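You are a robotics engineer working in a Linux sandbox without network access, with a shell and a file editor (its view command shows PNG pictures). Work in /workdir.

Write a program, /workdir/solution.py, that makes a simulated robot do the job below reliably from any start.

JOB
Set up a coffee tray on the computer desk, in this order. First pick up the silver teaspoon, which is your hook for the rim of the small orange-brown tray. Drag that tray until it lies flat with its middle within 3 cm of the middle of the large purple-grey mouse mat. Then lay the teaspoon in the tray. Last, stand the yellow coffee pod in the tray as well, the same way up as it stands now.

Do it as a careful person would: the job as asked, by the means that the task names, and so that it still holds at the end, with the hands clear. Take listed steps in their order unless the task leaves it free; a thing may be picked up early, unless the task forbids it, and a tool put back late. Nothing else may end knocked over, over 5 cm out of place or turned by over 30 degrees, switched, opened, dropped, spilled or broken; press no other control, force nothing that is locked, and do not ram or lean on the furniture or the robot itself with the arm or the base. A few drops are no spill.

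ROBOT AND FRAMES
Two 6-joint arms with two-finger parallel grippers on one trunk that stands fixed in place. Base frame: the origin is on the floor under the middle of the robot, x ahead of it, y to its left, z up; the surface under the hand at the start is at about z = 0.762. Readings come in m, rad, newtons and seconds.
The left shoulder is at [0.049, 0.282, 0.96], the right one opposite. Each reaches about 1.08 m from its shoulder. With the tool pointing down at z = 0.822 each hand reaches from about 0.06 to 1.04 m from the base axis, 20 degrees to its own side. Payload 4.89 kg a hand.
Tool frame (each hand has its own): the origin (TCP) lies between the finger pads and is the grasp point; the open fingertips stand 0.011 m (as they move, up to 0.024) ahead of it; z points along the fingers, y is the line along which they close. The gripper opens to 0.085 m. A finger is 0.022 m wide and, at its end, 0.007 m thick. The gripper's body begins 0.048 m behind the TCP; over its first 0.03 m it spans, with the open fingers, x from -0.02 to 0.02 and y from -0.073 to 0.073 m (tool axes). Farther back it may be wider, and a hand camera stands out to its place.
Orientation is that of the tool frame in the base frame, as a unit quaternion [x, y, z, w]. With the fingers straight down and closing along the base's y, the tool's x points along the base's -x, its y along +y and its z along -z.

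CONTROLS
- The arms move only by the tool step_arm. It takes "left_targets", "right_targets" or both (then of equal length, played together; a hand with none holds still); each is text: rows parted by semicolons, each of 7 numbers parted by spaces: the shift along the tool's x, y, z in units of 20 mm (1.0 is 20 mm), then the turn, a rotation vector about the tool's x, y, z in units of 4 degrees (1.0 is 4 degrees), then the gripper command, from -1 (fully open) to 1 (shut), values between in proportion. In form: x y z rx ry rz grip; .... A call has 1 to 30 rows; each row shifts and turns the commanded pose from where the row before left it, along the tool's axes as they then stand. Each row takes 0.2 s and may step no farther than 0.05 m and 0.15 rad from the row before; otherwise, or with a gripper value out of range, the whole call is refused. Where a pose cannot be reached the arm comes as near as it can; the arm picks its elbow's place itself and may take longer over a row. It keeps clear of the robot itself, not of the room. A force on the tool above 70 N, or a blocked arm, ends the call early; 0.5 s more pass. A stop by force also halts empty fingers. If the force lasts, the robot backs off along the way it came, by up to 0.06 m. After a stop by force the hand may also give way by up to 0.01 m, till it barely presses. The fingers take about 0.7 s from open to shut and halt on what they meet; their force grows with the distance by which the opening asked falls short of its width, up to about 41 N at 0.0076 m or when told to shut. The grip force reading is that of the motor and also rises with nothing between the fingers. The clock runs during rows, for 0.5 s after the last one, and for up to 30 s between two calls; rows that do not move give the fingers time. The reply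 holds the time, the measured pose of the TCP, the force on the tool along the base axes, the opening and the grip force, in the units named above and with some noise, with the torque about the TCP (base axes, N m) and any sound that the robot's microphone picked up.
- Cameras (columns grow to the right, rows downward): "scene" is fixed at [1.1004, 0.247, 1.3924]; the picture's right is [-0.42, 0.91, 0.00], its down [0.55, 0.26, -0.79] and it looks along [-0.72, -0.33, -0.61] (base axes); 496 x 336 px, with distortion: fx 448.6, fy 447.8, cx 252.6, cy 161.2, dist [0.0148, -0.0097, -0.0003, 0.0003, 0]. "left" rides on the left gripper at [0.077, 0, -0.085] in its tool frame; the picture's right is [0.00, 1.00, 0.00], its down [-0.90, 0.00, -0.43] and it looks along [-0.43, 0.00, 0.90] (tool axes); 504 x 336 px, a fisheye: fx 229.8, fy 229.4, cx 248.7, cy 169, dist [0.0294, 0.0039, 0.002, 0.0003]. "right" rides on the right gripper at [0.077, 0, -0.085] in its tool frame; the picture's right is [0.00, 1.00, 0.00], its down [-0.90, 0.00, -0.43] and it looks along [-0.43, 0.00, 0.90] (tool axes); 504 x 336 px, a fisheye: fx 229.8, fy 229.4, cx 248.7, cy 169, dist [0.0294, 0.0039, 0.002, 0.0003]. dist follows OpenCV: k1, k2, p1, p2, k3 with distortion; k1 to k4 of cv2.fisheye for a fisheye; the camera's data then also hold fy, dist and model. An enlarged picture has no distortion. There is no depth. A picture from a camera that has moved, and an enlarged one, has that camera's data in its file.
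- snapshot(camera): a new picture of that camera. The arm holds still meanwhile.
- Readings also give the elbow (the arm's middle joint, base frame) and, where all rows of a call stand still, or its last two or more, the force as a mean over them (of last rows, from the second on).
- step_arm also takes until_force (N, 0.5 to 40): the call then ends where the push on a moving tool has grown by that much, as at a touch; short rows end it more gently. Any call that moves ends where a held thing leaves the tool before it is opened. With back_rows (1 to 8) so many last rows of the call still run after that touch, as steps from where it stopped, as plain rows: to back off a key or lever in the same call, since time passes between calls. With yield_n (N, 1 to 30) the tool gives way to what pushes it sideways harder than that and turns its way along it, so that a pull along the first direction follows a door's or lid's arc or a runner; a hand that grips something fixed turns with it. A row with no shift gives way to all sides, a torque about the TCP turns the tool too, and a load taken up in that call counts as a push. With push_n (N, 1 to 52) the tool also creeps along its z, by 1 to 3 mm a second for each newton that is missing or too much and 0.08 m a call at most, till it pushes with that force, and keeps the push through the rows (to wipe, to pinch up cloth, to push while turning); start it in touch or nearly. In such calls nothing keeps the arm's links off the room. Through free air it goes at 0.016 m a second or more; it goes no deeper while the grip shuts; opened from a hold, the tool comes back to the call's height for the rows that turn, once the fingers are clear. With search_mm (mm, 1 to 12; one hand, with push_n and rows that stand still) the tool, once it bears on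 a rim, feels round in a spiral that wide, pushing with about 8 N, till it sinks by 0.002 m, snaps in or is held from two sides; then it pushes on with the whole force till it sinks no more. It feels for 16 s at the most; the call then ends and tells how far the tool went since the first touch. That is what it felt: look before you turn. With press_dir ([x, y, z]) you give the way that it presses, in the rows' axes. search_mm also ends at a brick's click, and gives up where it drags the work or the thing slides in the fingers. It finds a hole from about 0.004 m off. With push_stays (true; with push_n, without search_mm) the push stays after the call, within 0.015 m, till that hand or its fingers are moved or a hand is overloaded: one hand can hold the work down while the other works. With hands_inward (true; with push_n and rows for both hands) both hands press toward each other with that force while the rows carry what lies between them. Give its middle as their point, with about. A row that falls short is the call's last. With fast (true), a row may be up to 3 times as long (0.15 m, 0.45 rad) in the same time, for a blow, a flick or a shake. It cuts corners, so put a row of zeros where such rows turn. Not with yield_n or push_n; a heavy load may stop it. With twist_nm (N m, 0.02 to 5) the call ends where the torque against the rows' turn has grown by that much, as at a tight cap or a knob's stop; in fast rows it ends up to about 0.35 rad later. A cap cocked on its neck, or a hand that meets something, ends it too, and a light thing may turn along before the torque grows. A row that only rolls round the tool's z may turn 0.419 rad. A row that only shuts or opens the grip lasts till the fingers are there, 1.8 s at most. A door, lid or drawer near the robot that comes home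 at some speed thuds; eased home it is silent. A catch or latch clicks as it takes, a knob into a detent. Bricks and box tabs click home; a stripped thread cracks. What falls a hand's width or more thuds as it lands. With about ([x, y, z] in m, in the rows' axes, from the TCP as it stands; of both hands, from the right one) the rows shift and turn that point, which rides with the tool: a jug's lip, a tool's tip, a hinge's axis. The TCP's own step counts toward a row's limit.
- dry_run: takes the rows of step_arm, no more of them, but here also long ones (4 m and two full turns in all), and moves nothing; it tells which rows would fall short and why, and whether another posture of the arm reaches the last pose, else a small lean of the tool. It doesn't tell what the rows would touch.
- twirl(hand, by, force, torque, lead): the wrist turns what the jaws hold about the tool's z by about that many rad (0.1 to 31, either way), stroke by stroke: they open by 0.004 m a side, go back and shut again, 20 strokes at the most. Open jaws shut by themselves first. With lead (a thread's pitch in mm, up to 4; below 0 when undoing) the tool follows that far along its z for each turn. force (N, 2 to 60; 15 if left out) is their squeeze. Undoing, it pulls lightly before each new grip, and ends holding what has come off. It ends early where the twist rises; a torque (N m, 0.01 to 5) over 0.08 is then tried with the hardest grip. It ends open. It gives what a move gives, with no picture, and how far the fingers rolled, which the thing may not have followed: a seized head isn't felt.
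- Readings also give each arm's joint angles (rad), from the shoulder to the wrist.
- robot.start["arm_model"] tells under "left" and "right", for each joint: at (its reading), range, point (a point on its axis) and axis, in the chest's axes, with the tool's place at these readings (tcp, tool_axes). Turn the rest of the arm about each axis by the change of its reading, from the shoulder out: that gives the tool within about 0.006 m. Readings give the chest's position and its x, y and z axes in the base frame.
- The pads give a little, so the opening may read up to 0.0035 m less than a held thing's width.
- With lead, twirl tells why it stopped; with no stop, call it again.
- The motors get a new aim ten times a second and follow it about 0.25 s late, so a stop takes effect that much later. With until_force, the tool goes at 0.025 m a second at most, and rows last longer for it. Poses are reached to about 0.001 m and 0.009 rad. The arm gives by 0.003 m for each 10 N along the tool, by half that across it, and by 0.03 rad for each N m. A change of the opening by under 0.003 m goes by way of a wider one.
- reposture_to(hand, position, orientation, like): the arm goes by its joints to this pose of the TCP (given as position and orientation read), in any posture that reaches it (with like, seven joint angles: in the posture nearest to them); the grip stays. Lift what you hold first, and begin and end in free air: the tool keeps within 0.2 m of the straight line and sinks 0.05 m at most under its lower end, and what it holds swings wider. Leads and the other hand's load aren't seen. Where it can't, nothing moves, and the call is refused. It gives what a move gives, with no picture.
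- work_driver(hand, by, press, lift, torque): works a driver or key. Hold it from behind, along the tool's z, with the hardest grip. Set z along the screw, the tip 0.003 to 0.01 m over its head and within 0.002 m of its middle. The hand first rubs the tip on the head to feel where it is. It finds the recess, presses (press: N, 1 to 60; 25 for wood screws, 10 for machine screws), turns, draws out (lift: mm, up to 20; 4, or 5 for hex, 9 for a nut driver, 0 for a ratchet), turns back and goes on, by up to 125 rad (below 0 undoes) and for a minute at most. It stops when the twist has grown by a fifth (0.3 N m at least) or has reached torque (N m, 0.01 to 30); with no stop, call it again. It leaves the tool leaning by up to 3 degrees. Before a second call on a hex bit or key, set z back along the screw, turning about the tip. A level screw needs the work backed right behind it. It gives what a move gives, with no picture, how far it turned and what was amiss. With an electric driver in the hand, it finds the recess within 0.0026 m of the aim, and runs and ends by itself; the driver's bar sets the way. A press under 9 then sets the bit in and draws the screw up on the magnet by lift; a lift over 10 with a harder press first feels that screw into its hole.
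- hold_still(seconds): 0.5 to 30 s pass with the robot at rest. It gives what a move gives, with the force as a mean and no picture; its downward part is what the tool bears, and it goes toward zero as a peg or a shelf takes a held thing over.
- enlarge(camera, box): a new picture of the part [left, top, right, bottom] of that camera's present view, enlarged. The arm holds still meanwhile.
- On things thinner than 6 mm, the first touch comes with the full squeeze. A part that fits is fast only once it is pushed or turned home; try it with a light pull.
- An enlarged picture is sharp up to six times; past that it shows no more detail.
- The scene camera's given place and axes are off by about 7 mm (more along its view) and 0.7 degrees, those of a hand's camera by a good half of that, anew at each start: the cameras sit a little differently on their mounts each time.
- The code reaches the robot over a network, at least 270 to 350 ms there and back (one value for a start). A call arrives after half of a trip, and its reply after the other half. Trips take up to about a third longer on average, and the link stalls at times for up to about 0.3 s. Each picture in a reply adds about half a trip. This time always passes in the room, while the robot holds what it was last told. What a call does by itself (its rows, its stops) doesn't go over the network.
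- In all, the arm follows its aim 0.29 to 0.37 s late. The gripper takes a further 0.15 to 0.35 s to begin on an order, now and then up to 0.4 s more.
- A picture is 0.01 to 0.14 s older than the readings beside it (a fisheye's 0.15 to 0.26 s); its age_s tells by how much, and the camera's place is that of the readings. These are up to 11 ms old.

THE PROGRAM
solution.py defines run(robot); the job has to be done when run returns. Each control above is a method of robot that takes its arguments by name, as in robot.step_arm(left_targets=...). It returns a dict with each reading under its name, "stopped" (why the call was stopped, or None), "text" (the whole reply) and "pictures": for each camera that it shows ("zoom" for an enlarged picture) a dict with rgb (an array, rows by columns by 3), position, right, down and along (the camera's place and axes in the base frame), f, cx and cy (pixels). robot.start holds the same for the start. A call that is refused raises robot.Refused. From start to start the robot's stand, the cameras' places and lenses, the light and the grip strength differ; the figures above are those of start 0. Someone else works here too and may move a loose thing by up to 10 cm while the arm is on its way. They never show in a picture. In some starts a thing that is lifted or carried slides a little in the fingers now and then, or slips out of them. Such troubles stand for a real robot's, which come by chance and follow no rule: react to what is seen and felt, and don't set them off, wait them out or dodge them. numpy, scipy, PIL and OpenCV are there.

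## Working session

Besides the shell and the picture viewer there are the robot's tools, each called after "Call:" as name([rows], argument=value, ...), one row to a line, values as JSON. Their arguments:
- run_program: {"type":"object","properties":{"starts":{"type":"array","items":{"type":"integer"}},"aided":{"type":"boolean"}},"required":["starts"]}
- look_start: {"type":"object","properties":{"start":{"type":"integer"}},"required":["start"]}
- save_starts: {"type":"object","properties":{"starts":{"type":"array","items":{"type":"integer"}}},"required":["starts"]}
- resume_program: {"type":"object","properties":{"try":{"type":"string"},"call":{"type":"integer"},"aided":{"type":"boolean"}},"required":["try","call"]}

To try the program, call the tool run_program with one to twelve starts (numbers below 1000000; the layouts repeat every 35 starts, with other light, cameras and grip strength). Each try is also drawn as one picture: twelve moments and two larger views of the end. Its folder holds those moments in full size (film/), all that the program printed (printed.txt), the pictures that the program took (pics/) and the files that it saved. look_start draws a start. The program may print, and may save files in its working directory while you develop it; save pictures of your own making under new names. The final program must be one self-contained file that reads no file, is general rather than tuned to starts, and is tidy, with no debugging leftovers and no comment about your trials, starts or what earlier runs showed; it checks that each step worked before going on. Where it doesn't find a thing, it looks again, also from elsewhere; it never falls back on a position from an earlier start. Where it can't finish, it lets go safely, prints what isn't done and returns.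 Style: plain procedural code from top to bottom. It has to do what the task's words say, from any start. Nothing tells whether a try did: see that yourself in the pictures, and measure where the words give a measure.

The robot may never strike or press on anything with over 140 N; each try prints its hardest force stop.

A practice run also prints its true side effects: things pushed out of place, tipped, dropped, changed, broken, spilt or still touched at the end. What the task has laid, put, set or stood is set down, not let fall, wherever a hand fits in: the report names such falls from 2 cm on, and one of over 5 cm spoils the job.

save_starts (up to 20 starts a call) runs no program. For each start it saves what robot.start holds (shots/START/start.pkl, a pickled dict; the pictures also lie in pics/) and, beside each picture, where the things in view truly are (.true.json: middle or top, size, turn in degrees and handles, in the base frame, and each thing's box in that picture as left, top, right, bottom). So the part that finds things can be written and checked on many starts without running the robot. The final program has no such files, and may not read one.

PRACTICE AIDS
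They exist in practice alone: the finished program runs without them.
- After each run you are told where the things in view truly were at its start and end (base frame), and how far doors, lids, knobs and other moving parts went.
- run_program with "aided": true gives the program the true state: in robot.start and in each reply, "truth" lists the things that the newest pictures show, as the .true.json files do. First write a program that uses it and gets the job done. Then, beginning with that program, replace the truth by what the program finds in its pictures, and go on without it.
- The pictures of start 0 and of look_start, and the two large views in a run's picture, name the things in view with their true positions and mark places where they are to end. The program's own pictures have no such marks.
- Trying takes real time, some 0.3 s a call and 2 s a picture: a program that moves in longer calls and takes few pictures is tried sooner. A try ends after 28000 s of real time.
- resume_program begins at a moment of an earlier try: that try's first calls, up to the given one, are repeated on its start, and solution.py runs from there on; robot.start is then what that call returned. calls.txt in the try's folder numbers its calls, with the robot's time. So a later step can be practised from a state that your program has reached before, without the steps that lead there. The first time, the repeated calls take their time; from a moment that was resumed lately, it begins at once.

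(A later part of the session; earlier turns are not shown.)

View /workdir/dev/m_scene_0.png

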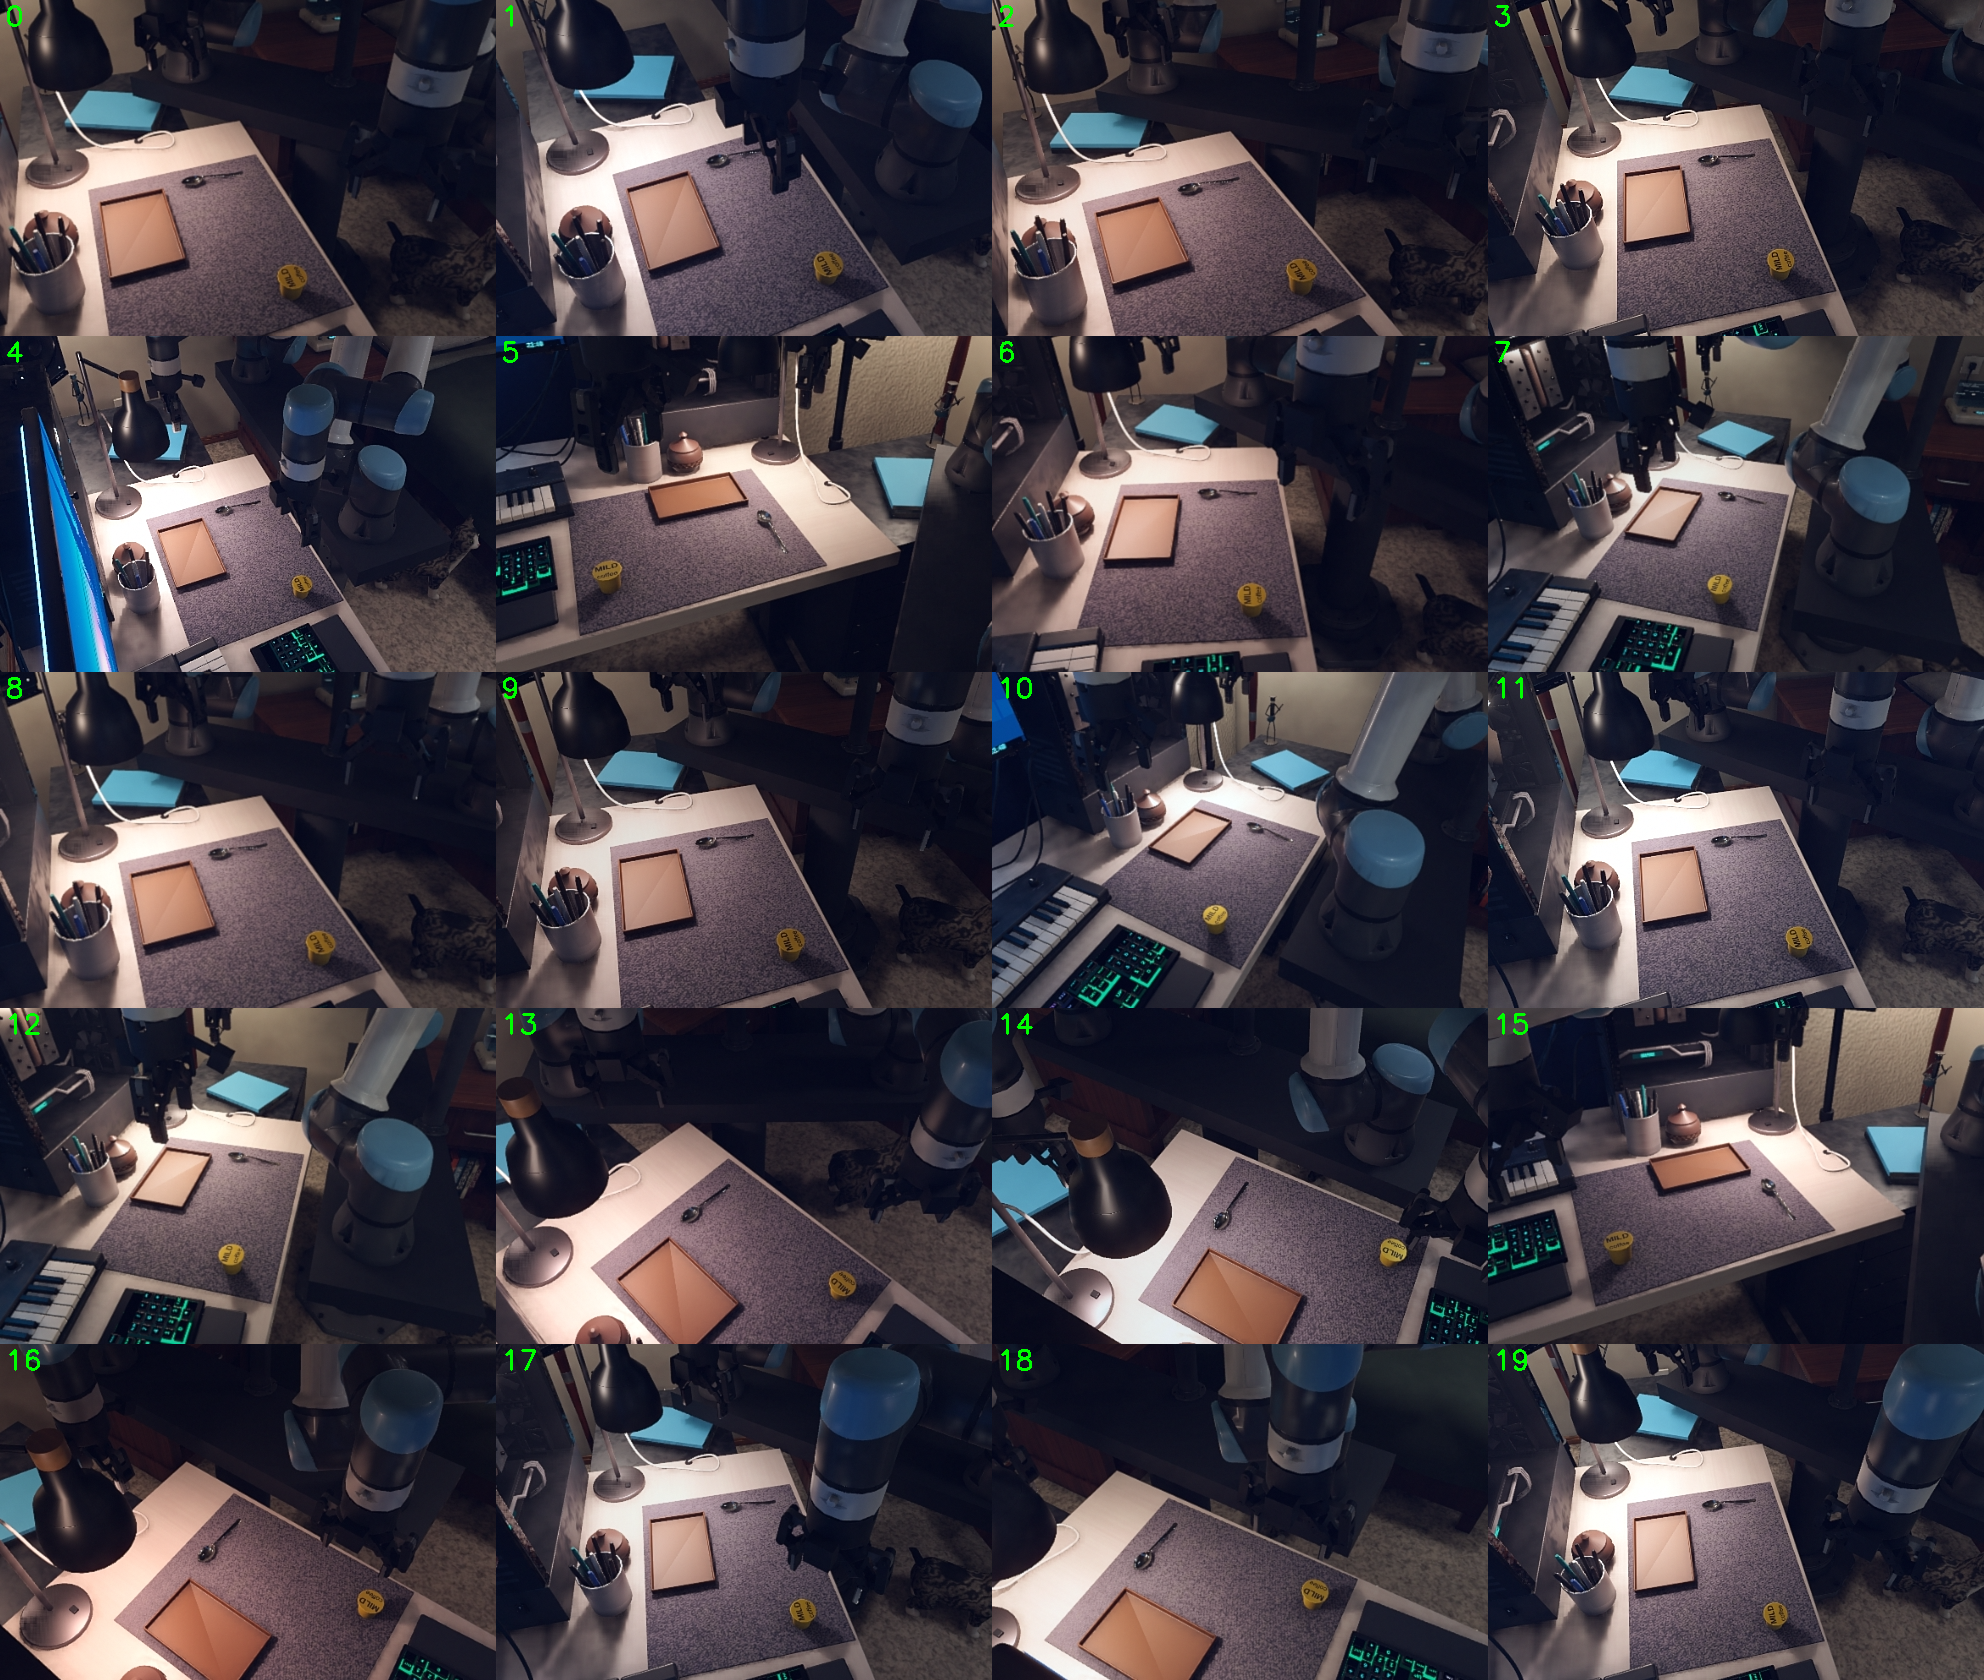

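View /workdir/dev/m_right_0.png

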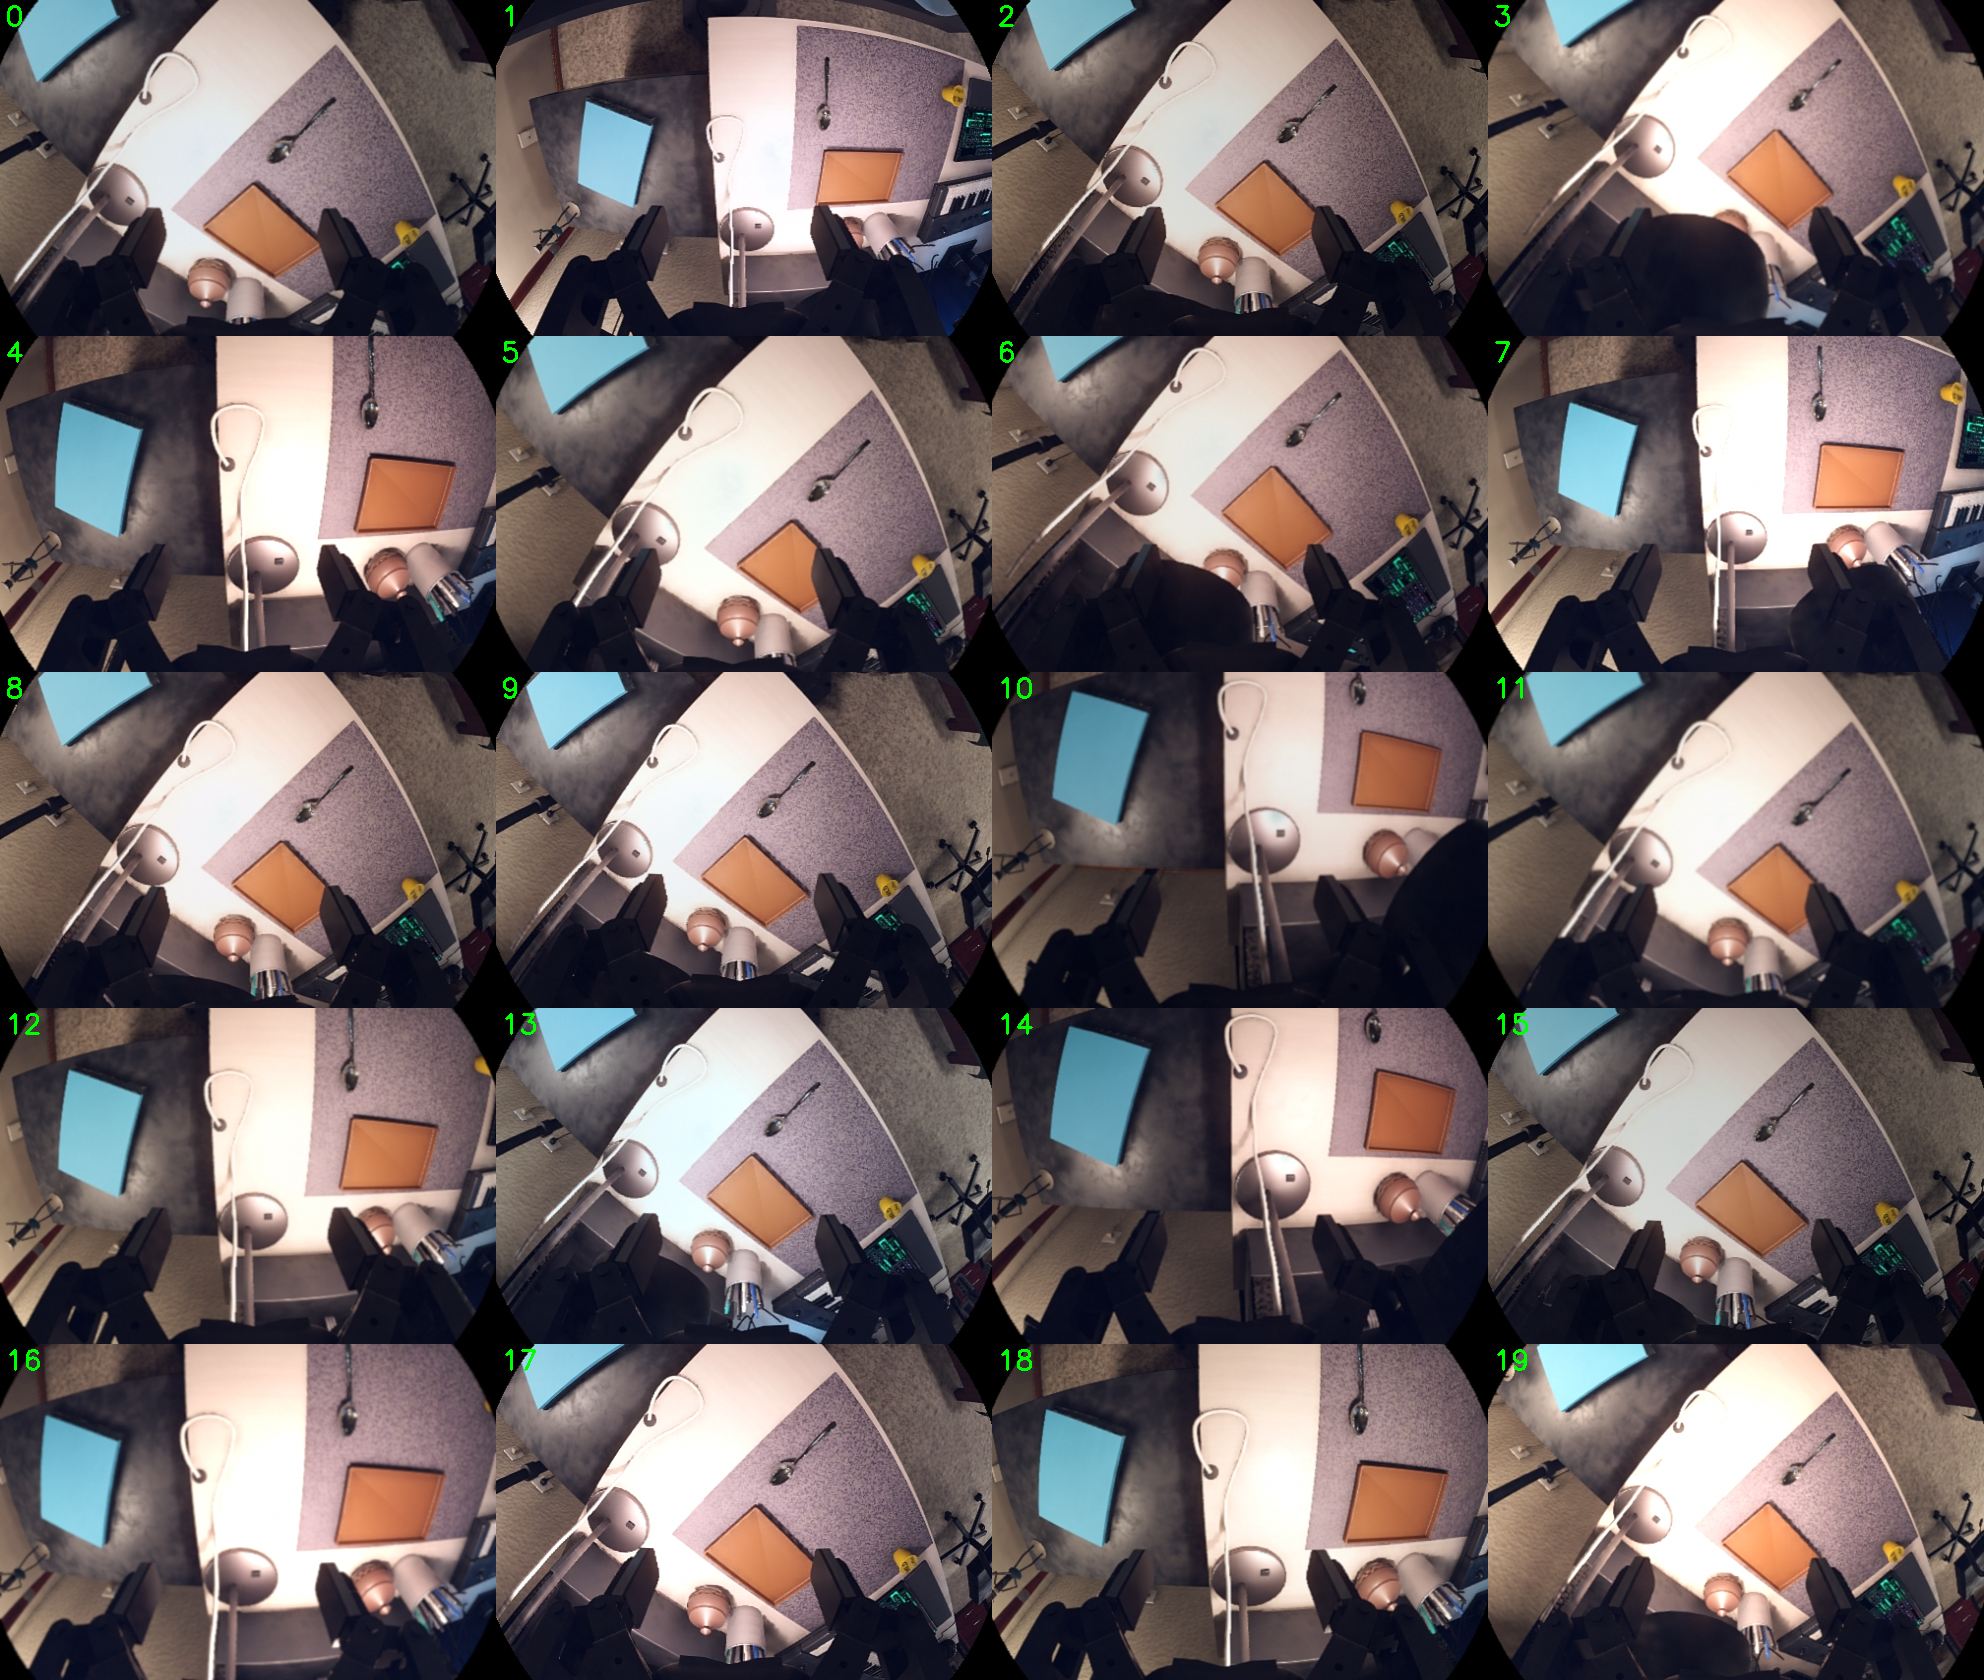

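View /workdir/dev/m_left_0.png

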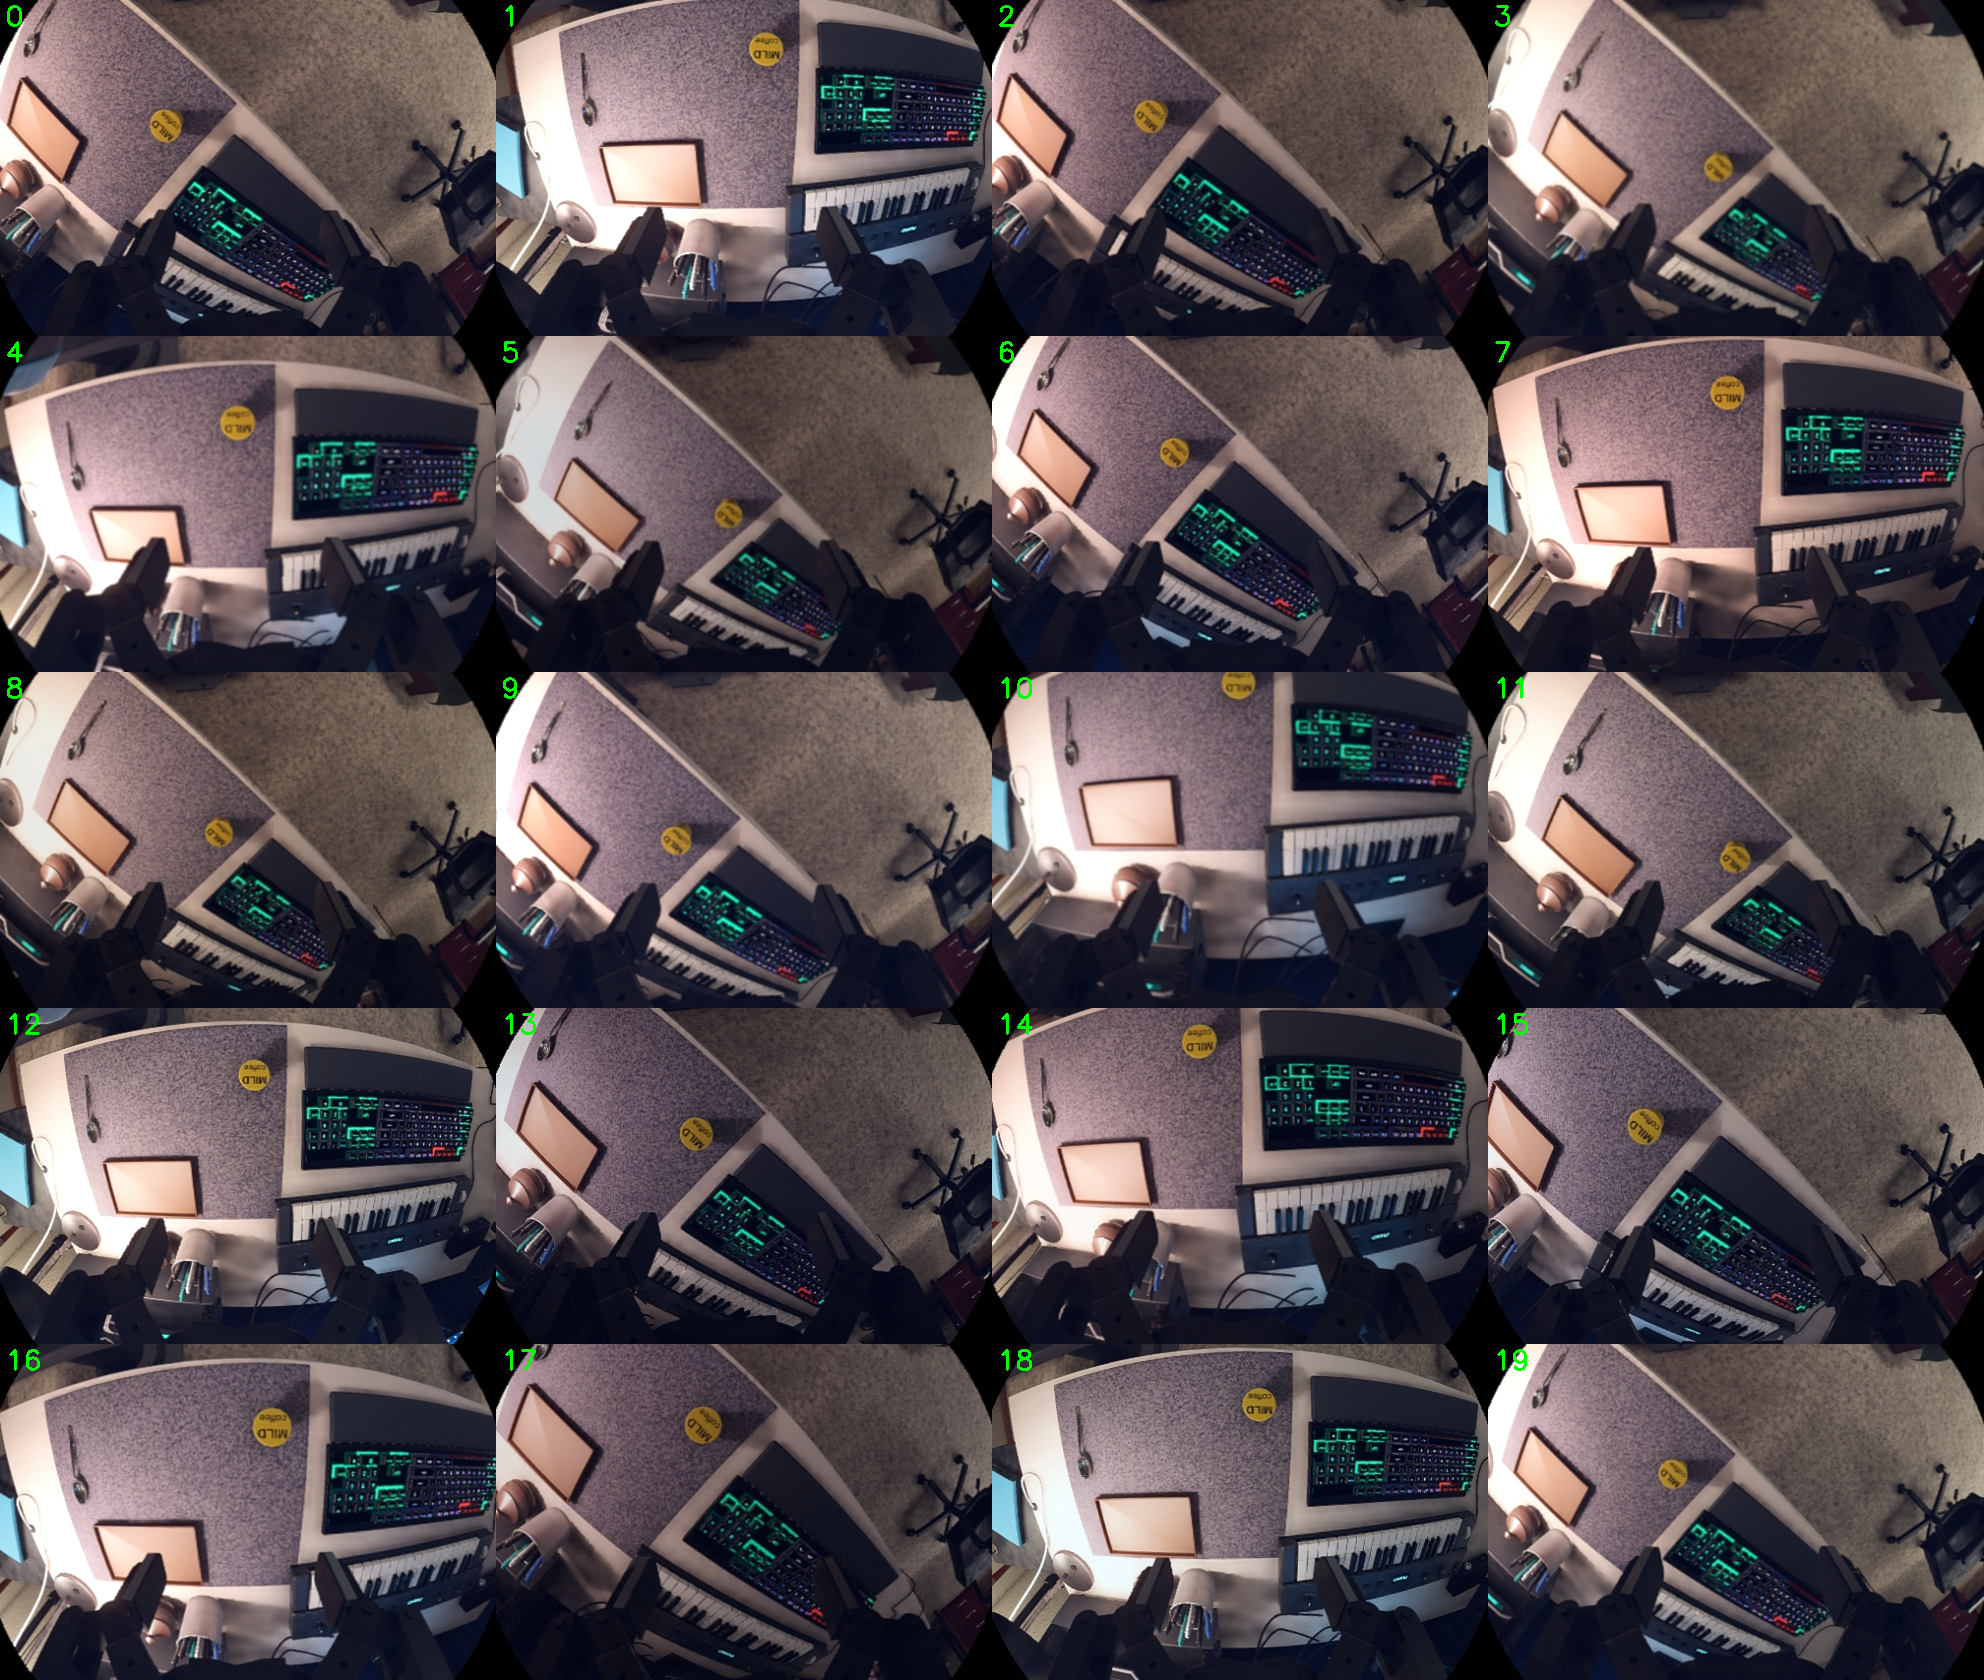

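```bash
cd /workdir && cat > dev/lib0.py <<'E'
import numpy as np, cv2, pickle, time
from scipy.spatial.transform import Rotation as Rot
S={}
def note(r):
    S['now']=r
    return r
def pose(hand='left'):
    r=S['now']
    return np.array(r[hand+'_position']), Rot.from_quat(r[hand+'_orientation']).as_matrix()
def attitude(head, tilt=0.0):
    """head: direction (rad) in which tool x (camera side) points; tilt: tool x dips by this."""
    x=np.array([np.cos(head),np.sin(head),0.]); z=np.array([0,0,-1.])
    R=np.column_stack([x,np.cross(z,x),z])
    return R@Rot.from_rotvec([0,-tilt,0]).as_matrix()
def rows_between(p0,R0,p1,R1,grip,step=0.035,turn=0.13):
    rv=Rot.from_matrix(R0.T@R1).as_rotvec()
    n=max(1,int(np.ceil(max(np.linalg.norm(p1-p0)/step,np.linalg.norm(rv)/turn))))
    rows=[];R=R0
    for i in range(n):
        d=R.T@((p1-p0)/n)
        rows.append(list(d/0.02)+list(np.degrees(rv/n)/4)+[grip])
        R=R@Rot.from_rotvec(rv/n).as_matrix()
    return rows
def txt(rows): return '; '.join(' '.join('%.4f'%v for v in r) for r in rows)
def go(way,hand='left',grip=None,step=0.035,turn=0.13,**kw):
    if grip is not None: S[hand]=grip
    p,R=pose(hand); rows=[]
    for p1,R1 in way:
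        p1=np.array(p1,float)
        rows+=rows_between(p,R,p1,R1,S.get(hand,-1),step,turn); p,R=p1,R1
    for i in range(0,len(rows),30):
        r=note(S['robot'].step_arm(**{hand+'_targets':txt(rows[i:i+30])},**kw))
        if r['stopped']: break
    q,Q=pose(hand)
    print('go',hand,np.round(p,4),'err mm',np.round((q-p)*1000,1),'deg %.2f'%np.degrees(Rot.from_matrix(R.T@Q).magnitude()),'F',r[hand+'_force'],'w',r[hand+'_gripper_width'],r[hand+'_gripper_force'],'q',r[hand+'_joint angles'],'stop',r['stopped'],list(r['pictures']),'t',r['clock'])
    return r
def grip(g,hand='left',n=1):
    S[hand]=g
    r=note(S['robot'].step_arm(**{hand+'_targets':txt([[0]*6+[g]]*n)}))
    print('grip',g,'F',r[hand+'_force'],'w',r[hand+'_gripper_width'],r[hand+'_gripper_force'],r['stopped'],'t',r['clock'])
    return r
def truth(r,name):
    for t in r.get('truth',[]) if not isinstance(r.get('truth'),dict) else r['truth']['things']:
        if t['name']==name: return t
def project(cam,P):
    P=np.asarray(P,float)-cam['position']
    x,y,z=P@cam['right'],P@cam['down'],P@cam['along']
    k=cam.get('dist'); m=cam.get('model')
    if m=='fisheye':
        r=np.hypot(x,y)+1e-12; t=np.arctan2(r,z); t2=t*t
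        s=t*(1+t2*(k[0]+t2*(k[1]+t2*(k[2]+t2*k[3]))))/r
        u,v=x*s,y*s
    else:
        z=np.maximum(z,1e-6);u,v=x/z,y/z
        if k is not None:
            r2=np.minimum(u*u+v*v,1.5); s=1+r2*(k[0]+r2*(k[1]+r2*k[4]))
            u,v=u*s+2*k[2]*u*v+k[3]*(r2+2*u*u), v*s+k[2]*(r2+2*v*v)+2*k[3]*u*v
    return np.stack([cam['cx']+cam['f']*u,cam['cy']+cam.get('fy',cam['f'])*v],-1)
def zoom_at(camname,P,half):
    cam=note(S['robot'].snapshot(camera=camname))['pictures'][camname]
    u,v=project(cam,P)
    r=S['robot'].enlarge(camera=camname,box=[int(max(0,u-half*1.5)),int(max(0,v-half)),int(min(cam['rgb'].shape[1],u+half*1.5)),int(min(336,v+half))])
    print('zoom',{k:(v if k!='rgb' else v.shape) for k,v in r['pictures']['zoom'].items()}, list(r))
    return r
E
cat dev/lib0.py > solution.py; cat >> solution.py <<'E'
def run(robot):
    S['robot']=robot; note(robot.start)
    print(type(robot.start.get('truth')), list(robot.start))
    pi=np.pi
    p,R=pose('right')
    r=go([(p+[-0.08,-0.15,0.03],R)],'right')
    print(r['text'])
    go([([0.40,0.374,1.03],attitude(pi))])
    r=note(robot.snapshot(camera='left')); print(r['text'][:1500])
    note(robot.snapshot(camera='scene'))
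    p,R=pose()
    for name,way in [
      ('hook45',[([0.53,0.32,0.84],attitude(pi,pi/4)),([0.42,0.32,0.84],attitude(pi,pi/4))]),
      ('hook30',[([0.55,0.32,0.84],attitude(pi,pi/6)),([0.42,0.32,0.84],attitude(pi,pi/6))]),
      ('hooky45',[([0.415,0.35,0.84],attitude(pi/2,pi/4)),([0.415,0.42,0.84],attitude(pi/2,pi/4))]),
      ('grasp',[([0.32,0.21,0.9],attitude(pi/2)),([0.32,0.21,0.79],attitude(0))]),
      ('grasp30',[([0.32,0.21,0.9],attitude(pi/2)),([0.32,0.21,0.79],attitude(0,-pi/6))]),
      ('pod',[([0.31,0.535,0.9],attitude(pi)),([0.31,0.535,0.79],attitude(pi))]),
      ('podnear',[([0.25,0.45,0.9],attitude(pi)),([0.25,0.45,0.79],attitude(pi))]),
      ]:
        rows=[];a,A=p,R
        for b,B in way:
            b=np.array(b); rows+=rows_between(a,A,b,B,-1,0.04,0.3); a,A=b,B
        try: print(name,len(rows),robot.dry_run(left_targets=txt(rows))['text'])
        except robot.Refused as e: print(name,'refused',e)
    go([([0.34,0.30,0.95],attitude(pi/2)),([0.32,0.21,0.90],attitude(0))])
    zoom_at('left',[0.35,0.21,0.772],70)
    go([([0.35,0.25,0.88],attitude(pi/2)),([0.35,0.26,0.83],attitude(pi/2,0.6))])
    zoom_at('left',[0.35,0.21,0.772],70)
    go([([0.36,0.33,0.9],attitude(pi/2,0.0))])
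    note(robot.snapshot(camera='left'))
    go([([0.42,0.33,0.88],attitude(pi,0.0))])
    zoom_at('left',[0.47,0.41,0.772],50)
    zoom_at('scene',[0.31,0.535,0.785],30)
    zoom_at('scene',[0.58,0.17,1.05],90)
E
```

```text
(no output)
```

Call:
run_program(starts=[1], aided=true)

```text
start 1: the program crashed; ended at 5 s after 4 calls; force stops 0; side effects: none; picture: runs/003_start1/film.png
truly, at the start (base frame, m): teaspoon middle [0.35, 0.21, 0.772], turned 0.0 degrees; pod tray middle [0.525, 0.32, 0.772], turned -90.0 degrees; mouse mat middle [0.415, 0.374, 0.763], turned -89.0 degrees; coffee pod middle [0.31, 0.535, 0.784], turned -90.0 degrees; desk lamp cord middle [0.539, 0.029, 0.842]; plus key middle [0.409, 0.642, 0.787], slid to -0.0 (shut 0.0, open 0.004); subtract key middle [0.428, 0.643, 0.787], slid to -0.0 (shut 0.0, open 0.004); number pad enter key middle [0.371, 0.639, 0.787], slid to -0.0 (shut 0.0, open 0.004); number pad nine key middle [0.408, 0.661, 0.787], slid to -0.0 (shut 0.0, open 0.004); number pad six key middle [0.389, 0.659, 0.787], slid to -0.0 (shut 0.0, open 0.004); multiply key middle [0.427, 0.662, 0.787], slid to -0.0 (shut 0.0, open 0.004); number pad three key middle [0.37, 0.658, 0.787], slid to -0.0 (shut 0.0, open 0.004); decimal point key middle [0.351, 0.657, 0.787], slid to -0.0 (shut 0.0, open 0.004); number pad eight key middle [0.406, 0.68, 0.787], slid to -0.0 (shut 0.0, open 0.004); number pad five key middle [0.387, 0.678, 0.787], slid to -0.0 (shut 0.0, open 0.004); divide key middle [0.425, 0.681, 0.787], slid to -0.0 (shut 0.0, open 0.004)
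truly, at the end (base frame, m): teaspoon middle [0.35, 0.21, 0.772], turned 0.0 degrees; pod tray middle [0.525, 0.32, 0.772], turned -90.0 degrees; mouse mat middle [0.415, 0.374, 0.763], turned -89.0 degrees; coffee pod middle [0.31, 0.535, 0.784], turned -90.0 degrees; ballpoint pen middle [0.644, 0.397, 0.838], turned -90.0 degrees; ballpoint pen middle [0.644, 0.427, 0.838], turned -90.0 degrees; ballpoint pen middle [0.67, 0.382, 0.838], turned -90.0 degrees; ballpoint pen middle [0.67, 0.412, 0.838], turned -90.0 degrees; ballpoint pen middle [0.67, 0.442, 0.838], turned -90.0 degrees; trinket pot lid middle [0.675, 0.31, 0.84], turned -90.0 degrees; ballpoint pen middle [0.696, 0.397, 0.838], turned -90.0 degrees; pen cup middle [0.67, 0.412, 0.812], turned -90.0 degrees; ballpoint pen middle [0.696, 0.427, 0.838], turned -90.0 degrees; number pad enter key middle [0.371, 0.639, 0.787], slid to -0.0 (shut 0.0, open 0.004); plus key middle [0.409, 0.642, 0.787], slid to -0.0 (shut 0.0, open 0.004); subtract key middle [0.428, 0.643, 0.787], slid to -0.0 (shut 0.0, open 0.004)
truly, parts that move: plus key slides from 0 (shut) to 4 (open) mm: -0 at the start, -0 to -0 on the way, -0 at the end; subtract key slides from 0 (shut) to 4 (open) mm: -0 at the start, -0 to -0 on the way, -0 at the end; number pad enter key slides from 0 (shut) to 4 (open) mm: -0 at the start, -0 to -0 on the way, -0 at the end; number pad nine key slides from 0 (shut) to 4 (open) mm: -0 at the start, -0 to -0 on the way, -0 at the end; number pad six key slides from 0 (shut) to 4 (open) mm: -0 at the start, -0 to -0 on the way, -0 at the end; multiply key slides from 0 (shut) to 4 (open) mm: -0 at the start, -0 to -0 on the way, -0 at the end; number pad three key slides from 0 (shut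) to 4 (open) mm: -0 at the start, -0 to -0 on the way, -0 at the end; decimal point key slides from 0 (shut) to 4 (open) mm: -0 at the start, -0 to -0 on the way, -0 at the end
<class 'list'> ['stopped', 'text', 'clock', 'left_position', 'left_orientation', 'left_force', 'left_torque', 'left_gripper_width', 'left_gripper_force', 'left_joint angles', 'left_elbow', 'right_position', 'right_orientation', 'right_force', 'right_torque', 'right_gripper_width', 'right_gripper_force', 'right_joint angles', 'right_elbow', 'chest position', 'chest axes', 'truth', 'pictures', 'arm_model']
go right [ 0.3043 -0.0995  1.1199] err mm [1.5 0.1 0.3] deg 0.26 F [-0.1, 0.1, 0.2] w 0.0853 0.1 q [0.578, -0.265, 0.0, 1.857, 1.595, 1.569, 0.578] stop None [] t 1.9
clock: 1.9
left_position: [0.4116, 0.4988, 1.0556]
left_orientation: [0.0, 1.0, 0.0, 0.0]
left_force: [-0.2, -0.8, -0.4]
left_torque: [-0.01, 0.0, -0.02]
left_gripper_width: 0.0852
left_gripper_force: 0.0
left_joint angles: [-0.602, -0.368, 0.0, 2.089, 1.721, 1.571, -0.602]
left_elbow: [-0.063, 0.3263, 1.3541]
right_position: [0.3058, -0.0994, 1.1202]
right_orientation: [0.0, 1.0, 0.002, 0.001]
right_force: [-0.1, 0.1, 0.2]
right_torque: [-0.01, -0.01, 0.0]
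right_gripper_width: 0.0853
right_gripper_force: 0.1
right_joint angles: [0.578, -0.265, 0.0, 1.857, 1.595, 1.569, 0.578]
right_elbow: [-0.0373, -0.4749, 1.3719]
right joints allow a turn about the tool's z of: [2.443, -3.491]
chest position: [-0.0001, -0.0, 0.9601]
chest axes: [[1.0, -0.0001, 0.0], [0.0001, 1.0, 0.0], [0.0, 0.0, 1.0]]
go left [0.4   0.374 1.03 ] err mm [-0.5  0.3 -1.6] deg 0.23 F [-0.4, -0.2, 0.0] w 0.0852 0.0 q [-0.265, -0.408, 0.0, 2.183, 1.777, 1.573, -0.265] stop None [] t 3.7
taken
Traceback (most recent call last):
  File "solution.py", line 75, in run
    p,R=pose()
        ~~~~^^
  File "solution.py", line 9, in pose
    return np.array(r[hand+'_position']), Rot.from_quat(r[hand+'_orientation']).as_matrix()
                    ~^^^^^^^^^^^^^^^^^^
KeyError: 'left_position'
```

```bash
cd /workdir && sed -i "s/^    S\['now'\]=r$/    if 'left_position' in r: S['now']=r/" dev/lib0.py solution.py && grep -n "S\['now'\]=r" solution.py
```

```text
5:    if 'left_position' in r: S['now']=r
```

Call:
run_program(starts=[1], aided=true)

```text
start 1: the program ran to its end; ended at 30 s after 26 calls; force stops 0; side effects: none; picture: runs/004_start1/film.png
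truly, at the start (base frame, m): teaspoon middle [0.35, 0.21, 0.772], turned 0.0 degrees; pod tray middle [0.525, 0.32, 0.772], turned -90.0 degrees; mouse mat middle [0.415, 0.374, 0.763], turned -89.0 degrees; coffee pod middle [0.31, 0.535, 0.784], turned -90.0 degrees; desk lamp cord middle [0.539, 0.029, 0.842]; plus key middle [0.409, 0.642, 0.787], slid to -0.0 (shut 0.0, open 0.004); subtract key middle [0.428, 0.643, 0.787], slid to -0.0 (shut 0.0, open 0.004); number pad enter key middle [0.371, 0.639, 0.787], slid to -0.0 (shut 0.0, open 0.004); number pad nine key middle [0.408, 0.661, 0.787], slid to -0.0 (shut 0.0, open 0.004); number pad six key middle [0.389, 0.659, 0.787], slid to -0.0 (shut 0.0, open 0.004); multiply key middle [0.427, 0.662, 0.787], slid to -0.0 (shut 0.0, open 0.004); number pad three key middle [0.37, 0.658, 0.787], slid to -0.0 (shut 0.0, open 0.004); decimal point key middle [0.351, 0.657, 0.787], slid to -0.0 (shut 0.0, open 0.004); number pad eight key middle [0.406, 0.68, 0.787], slid to -0.0 (shut 0.0, open 0.004); number pad five key middle [0.387, 0.678, 0.787], slid to -0.0 (shut 0.0, open 0.004); divide key middle [0.425, 0.681, 0.787], slid to -0.0 (shut 0.0, open 0.004)
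truly, at the end (base frame, m): teaspoon middle [0.35, 0.21, 0.772], turned 0.0 degrees; pod tray middle [0.525, 0.32, 0.772], turned -90.0 degrees; mouse mat middle [0.415, 0.374, 0.763], turned -89.0 degrees; coffee pod middle [0.31, 0.535, 0.784], turned -90.0 degrees; ballpoint pen middle [0.644, 0.397, 0.838], turned -90.0 degrees; ballpoint pen middle [0.644, 0.427, 0.838], turned -90.0 degrees; ballpoint pen middle [0.67, 0.382, 0.838], turned -90.0 degrees; trinket pot lid middle [0.675, 0.31, 0.84], turned -90.0 degrees; ballpoint pen middle [0.67, 0.412, 0.838], turned -90.0 degrees; trinket pot middle [0.675, 0.31, 0.791], turned -90.0 degrees; pen cup middle [0.67, 0.412, 0.812], turned -90.0 degrees; ballpoint pen middle [0.67, 0.442, 0.838], turned -90.0 degrees; ballpoint pen middle [0.696, 0.397, 0.838], turned -90.0 degrees; ballpoint pen middle [0.696, 0.427, 0.838], turned -90.0 degrees; plus key middle [0.409, 0.642, 0.787], slid to -0.0 (shut 0.0, open 0.004); desk lamp cord middle [0.539, 0.029, 0.842]
truly, parts that move: plus key slides from 0 (shut) to 4 (open) mm: -0 at the start, -0 to -0 on the way, -0 at the end; subtract key slides from 0 (shut) to 4 (open) mm: -0 at the start, -0 to -0 on the way, -0 at the end; number pad enter key slides from 0 (shut) to 4 (open) mm: -0 at the start, -0 to -0 on the way, -0 at the end; number pad nine key slides from 0 (shut) to 4 (open) mm: -0 at the start, -0 to -0 on the way, -0 at the end; number pad six key slides from 0 (shut) to 4 (open) mm: -0 at the start, -0 to -0 on the way, -0 at the end; multiply key slides from 0 (shut) to 4 (open) mm: -0 at the start, -0 to -0 on the way, -0 at the end; number pad three key slides from 0 (shut) to 4 (open) mm: -0 at the start, -0 to -0 on the way, -0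 at the end; decimal point key slides from 0 (shut) to 4 (open) mm: -0 at the start, -0 to -0 on the way, -0 at the end
t's body; short by 0.01 m and 0.0 rad; another posture of the arm reaches the last pose)
go left [0.32 0.21 0.9 ] err mm [1.4 1.2 3.2] deg 0.43 F [-0.1, 0.1, -0.6] w 0.0852 0.1 q [0.258, -0.276, 0.0, 2.452, 2.176, 1.566, -2.885] stop None [] t 13.5
zoom {'position': array([0.3985, 0.2111, 0.9873]), 'right': array([ 0.    , -1.    ,  0.0044]), 'down': array([-0.9012,  0.0019,  0.4332]), 'along': array([-0.4332, -0.004 , -0.9013]), 'f': 467.0, 'cx': 253.7, 'cy': 381.3, 'age_s': 0.181, 'rgb': (504, 504, 3)} ['stopped', 'text', '2.03 times; it has an f, cx and cy of its own', 'truth', 'pictures']
go left [0.35 0.26 0.83] err mm [-0.4 -1.8 -1.2] deg 0.37 F [-0.7, 0.0, -1.0] w 0.0852 0.1 q [-0.393, -0.131, 0.0, 2.691, 2.311, 1.023, -2.035] stop None [] t 19.2
zoom {'position': array([0.3491, 0.3686, 0.8557]), 'right': array([ 1.e+00, -1.e-04,  6.e-03]), 'down': array([-0.0052, -0.5072,  0.8618]), 'along': array([ 0.003 , -0.8618, -0.5071]), 'f': 495.5, 'cx': 251.0, 'cy': 226.4, 'age_s': 0.176, 'rgb': (504, 504, 3)} ['stopped', 'text', '2.16 times; it has an f, cx and cy of its own', 'truth', 'pictures']
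go left [0.36 0.33 0.9 ] err mm [ 0.5 -0.2  0.7] deg 0.23 F [0.4, -0.4, -0.4] w 0.0852 0.0 q [-0.154, -0.342, 0.0, 2.501, 2.157, 1.567, -1.721] stop None [] t 22.3
go left [0.42 0.33 0.88] err mm [-0.2  0.6  0.2] deg 0.28 F [0.4, 0.8, 0.6] w 0.0852 0.0 q [-0.124, -0.112, 0.0, 2.407, 2.293, 1.574, -0.122] stop None [] t 26.7
zoom {'position': array([0.343 , 0.329 , 0.9652]), 'right': array([-4.0e-04,  1.0e+00,  3.7e-03]), 'down': array([ 0.904 , -0.0012,  0.4274]), 'along': array([ 0.4274,  0.0034, -0.904 ]), 'f': 638.3, 'cx': -3.6, 'cy': 149.7, 'age_s': 0.192, 'rgb': (504, 504, 3)} ['stopped', 'text', '2.78 times; it has an f, cx and cy of its own', 'truth', 'pictures']
zoom {'position': array([0.5725, 0.8719, 1.4676]), 'right': array([-0.9294,  0.369 ,  0.    ]), 'down': array([ 0.2631,  0.6627, -0.7011]), 'along': array([-0.2587, -0.6517, -0.713 ]), 'f': 2559.2, 'cx': -144.9, 'cy': -445.8, 'age_s': 0.095, 'rgb': (331, 496, 3)} ['stopped', 'text', '5.51 times; it has an f, cx and cy of its own', 'truth', 'pictures']
zoom {'position': array([0.5725, 0.8719, 1.4676]), 'right': array([-0.9294,  0.369 ,  0.    ]), 'down': array([ 0.2631,  0.6627, -0.7011]), 'along': array([-0.2587, -0.6517, -0.713 ]), 'f': 1036.3, 'cx': 561.9, 'cy': 362.0, 'age_s': 0.095, 'rgb': (331, 496, 3)} ['stopped', 'text', '2.23 times; it has an f, cx and cy of its own', 'truth', 'pictures']
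```

```bash
cd /workdir && ls -R runs/004_start1 | tr '\n' ' '; sed -n '/^taken/,/^go left/p' runs/004_start1/printed.txt | cut -c1-900; cat > dev/sheet.py <<'E'
import sys, cv2, numpy as np
out,cols=sys.argv[1],int(sys.argv[2]); fs=sys.argv[3:]
ims=[cv2.imread(f) for f in fs]
H=max(i.shape[0] for i in ims);W=max(i.shape[1] for i in ims)
rows=-(-len(ims)//cols); S=np.zeros((rows*H,cols*W,3),np.uint8)
for k,(i,f) in enumerate(zip(ims,fs)):
    y,x=k//cols*H,k%cols*W; S[y:y+i.shape[0],x:x+i.shape[1]]=i
    cv2.putText(S,f.split('/')[-1][:-4],(x+4,y+16),0,0.5,(0,255,0),1)
cv2.imwrite(out,S)
E
python3 dev/sheet.py dev/s.png 3 runs/004_start1/pics/*zoom.png $(ls runs/004_start1/pics/*left.png | sed -n 2,5p)
```

```text
runs/004_start1: calls.txt film film.png pics printed.txt solution.py  runs/004_start1/film: 00_0s.png 01_5s.png 02_5s.png 03_14s.png 04_19s.png 05_19s.png 06_27s.png 07_27s.png 08_28s.png 09_29s.png 10_29s.png 11_30s.png  runs/004_start1/pics: 000_left.json 000_left.png 000_right.json 000_right.png 000_scene.json 000_scene.png 003_left.json 003_left.png 004_scene.json 004_scene.png 014_left.json 014_left.png 015_zoom.json 015_zoom.png 018_left.json 018_left.png 019_zoom.json 019_zoom.png 021_left.json 021_left.png 024_left.json 024_left.png 025_zoom.json 025_zoom.png 026_scene.json 026_scene.png 027_zoom.json 027_zoom.png 028_scene.json 028_scene.png 029_zoom.json 029_zoom.png taken
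hook45 9 left hand would fall short: row 8, 9 (row 8: the arm would meet the robot's body; short by 0.008 m and 0.0 rad; another posture of the arm reaches the last pose)
hook30 11 left hand would fall short: row 11 (row 11: the arm would meet the robot's body; short by 0.011 m and 0.0 rad; no clear posture reaches the last pose from here; it does with the tool turned by [-0.157, 0.192, -0.087] rad about the base axes)
hooky45 8 every row is in reach
grasp 12 every row is in reach
grasp30 12 left hand would fall short: row 11, 12 (row 11: the arm would meet the robot's body; short by 0.003 m and 0.035 rad; no clear posture reaches the last pose from here; it does with the tool turned by [0.227, 0.0, 0.14] rad about the base axes)
pod 9 every row is in reach
podnear 9 left hand would fall short: row 6, 8, 9 (row 6: the arm would meet the robot's body; short by 0.01 m and 0.0 rad; another posture of the arm reaches the last pose)
go left [0.32 0.21 0.9 ] err mm [1.4 1.2 3.2] deg 0.43 F [-0.1, 0.1, -0.6] w 0.0852 0.1 q [0.258, -0.276, 0.0, 2.452, 2.176, 1.566, -2.885] stop None [] t 13.5
```

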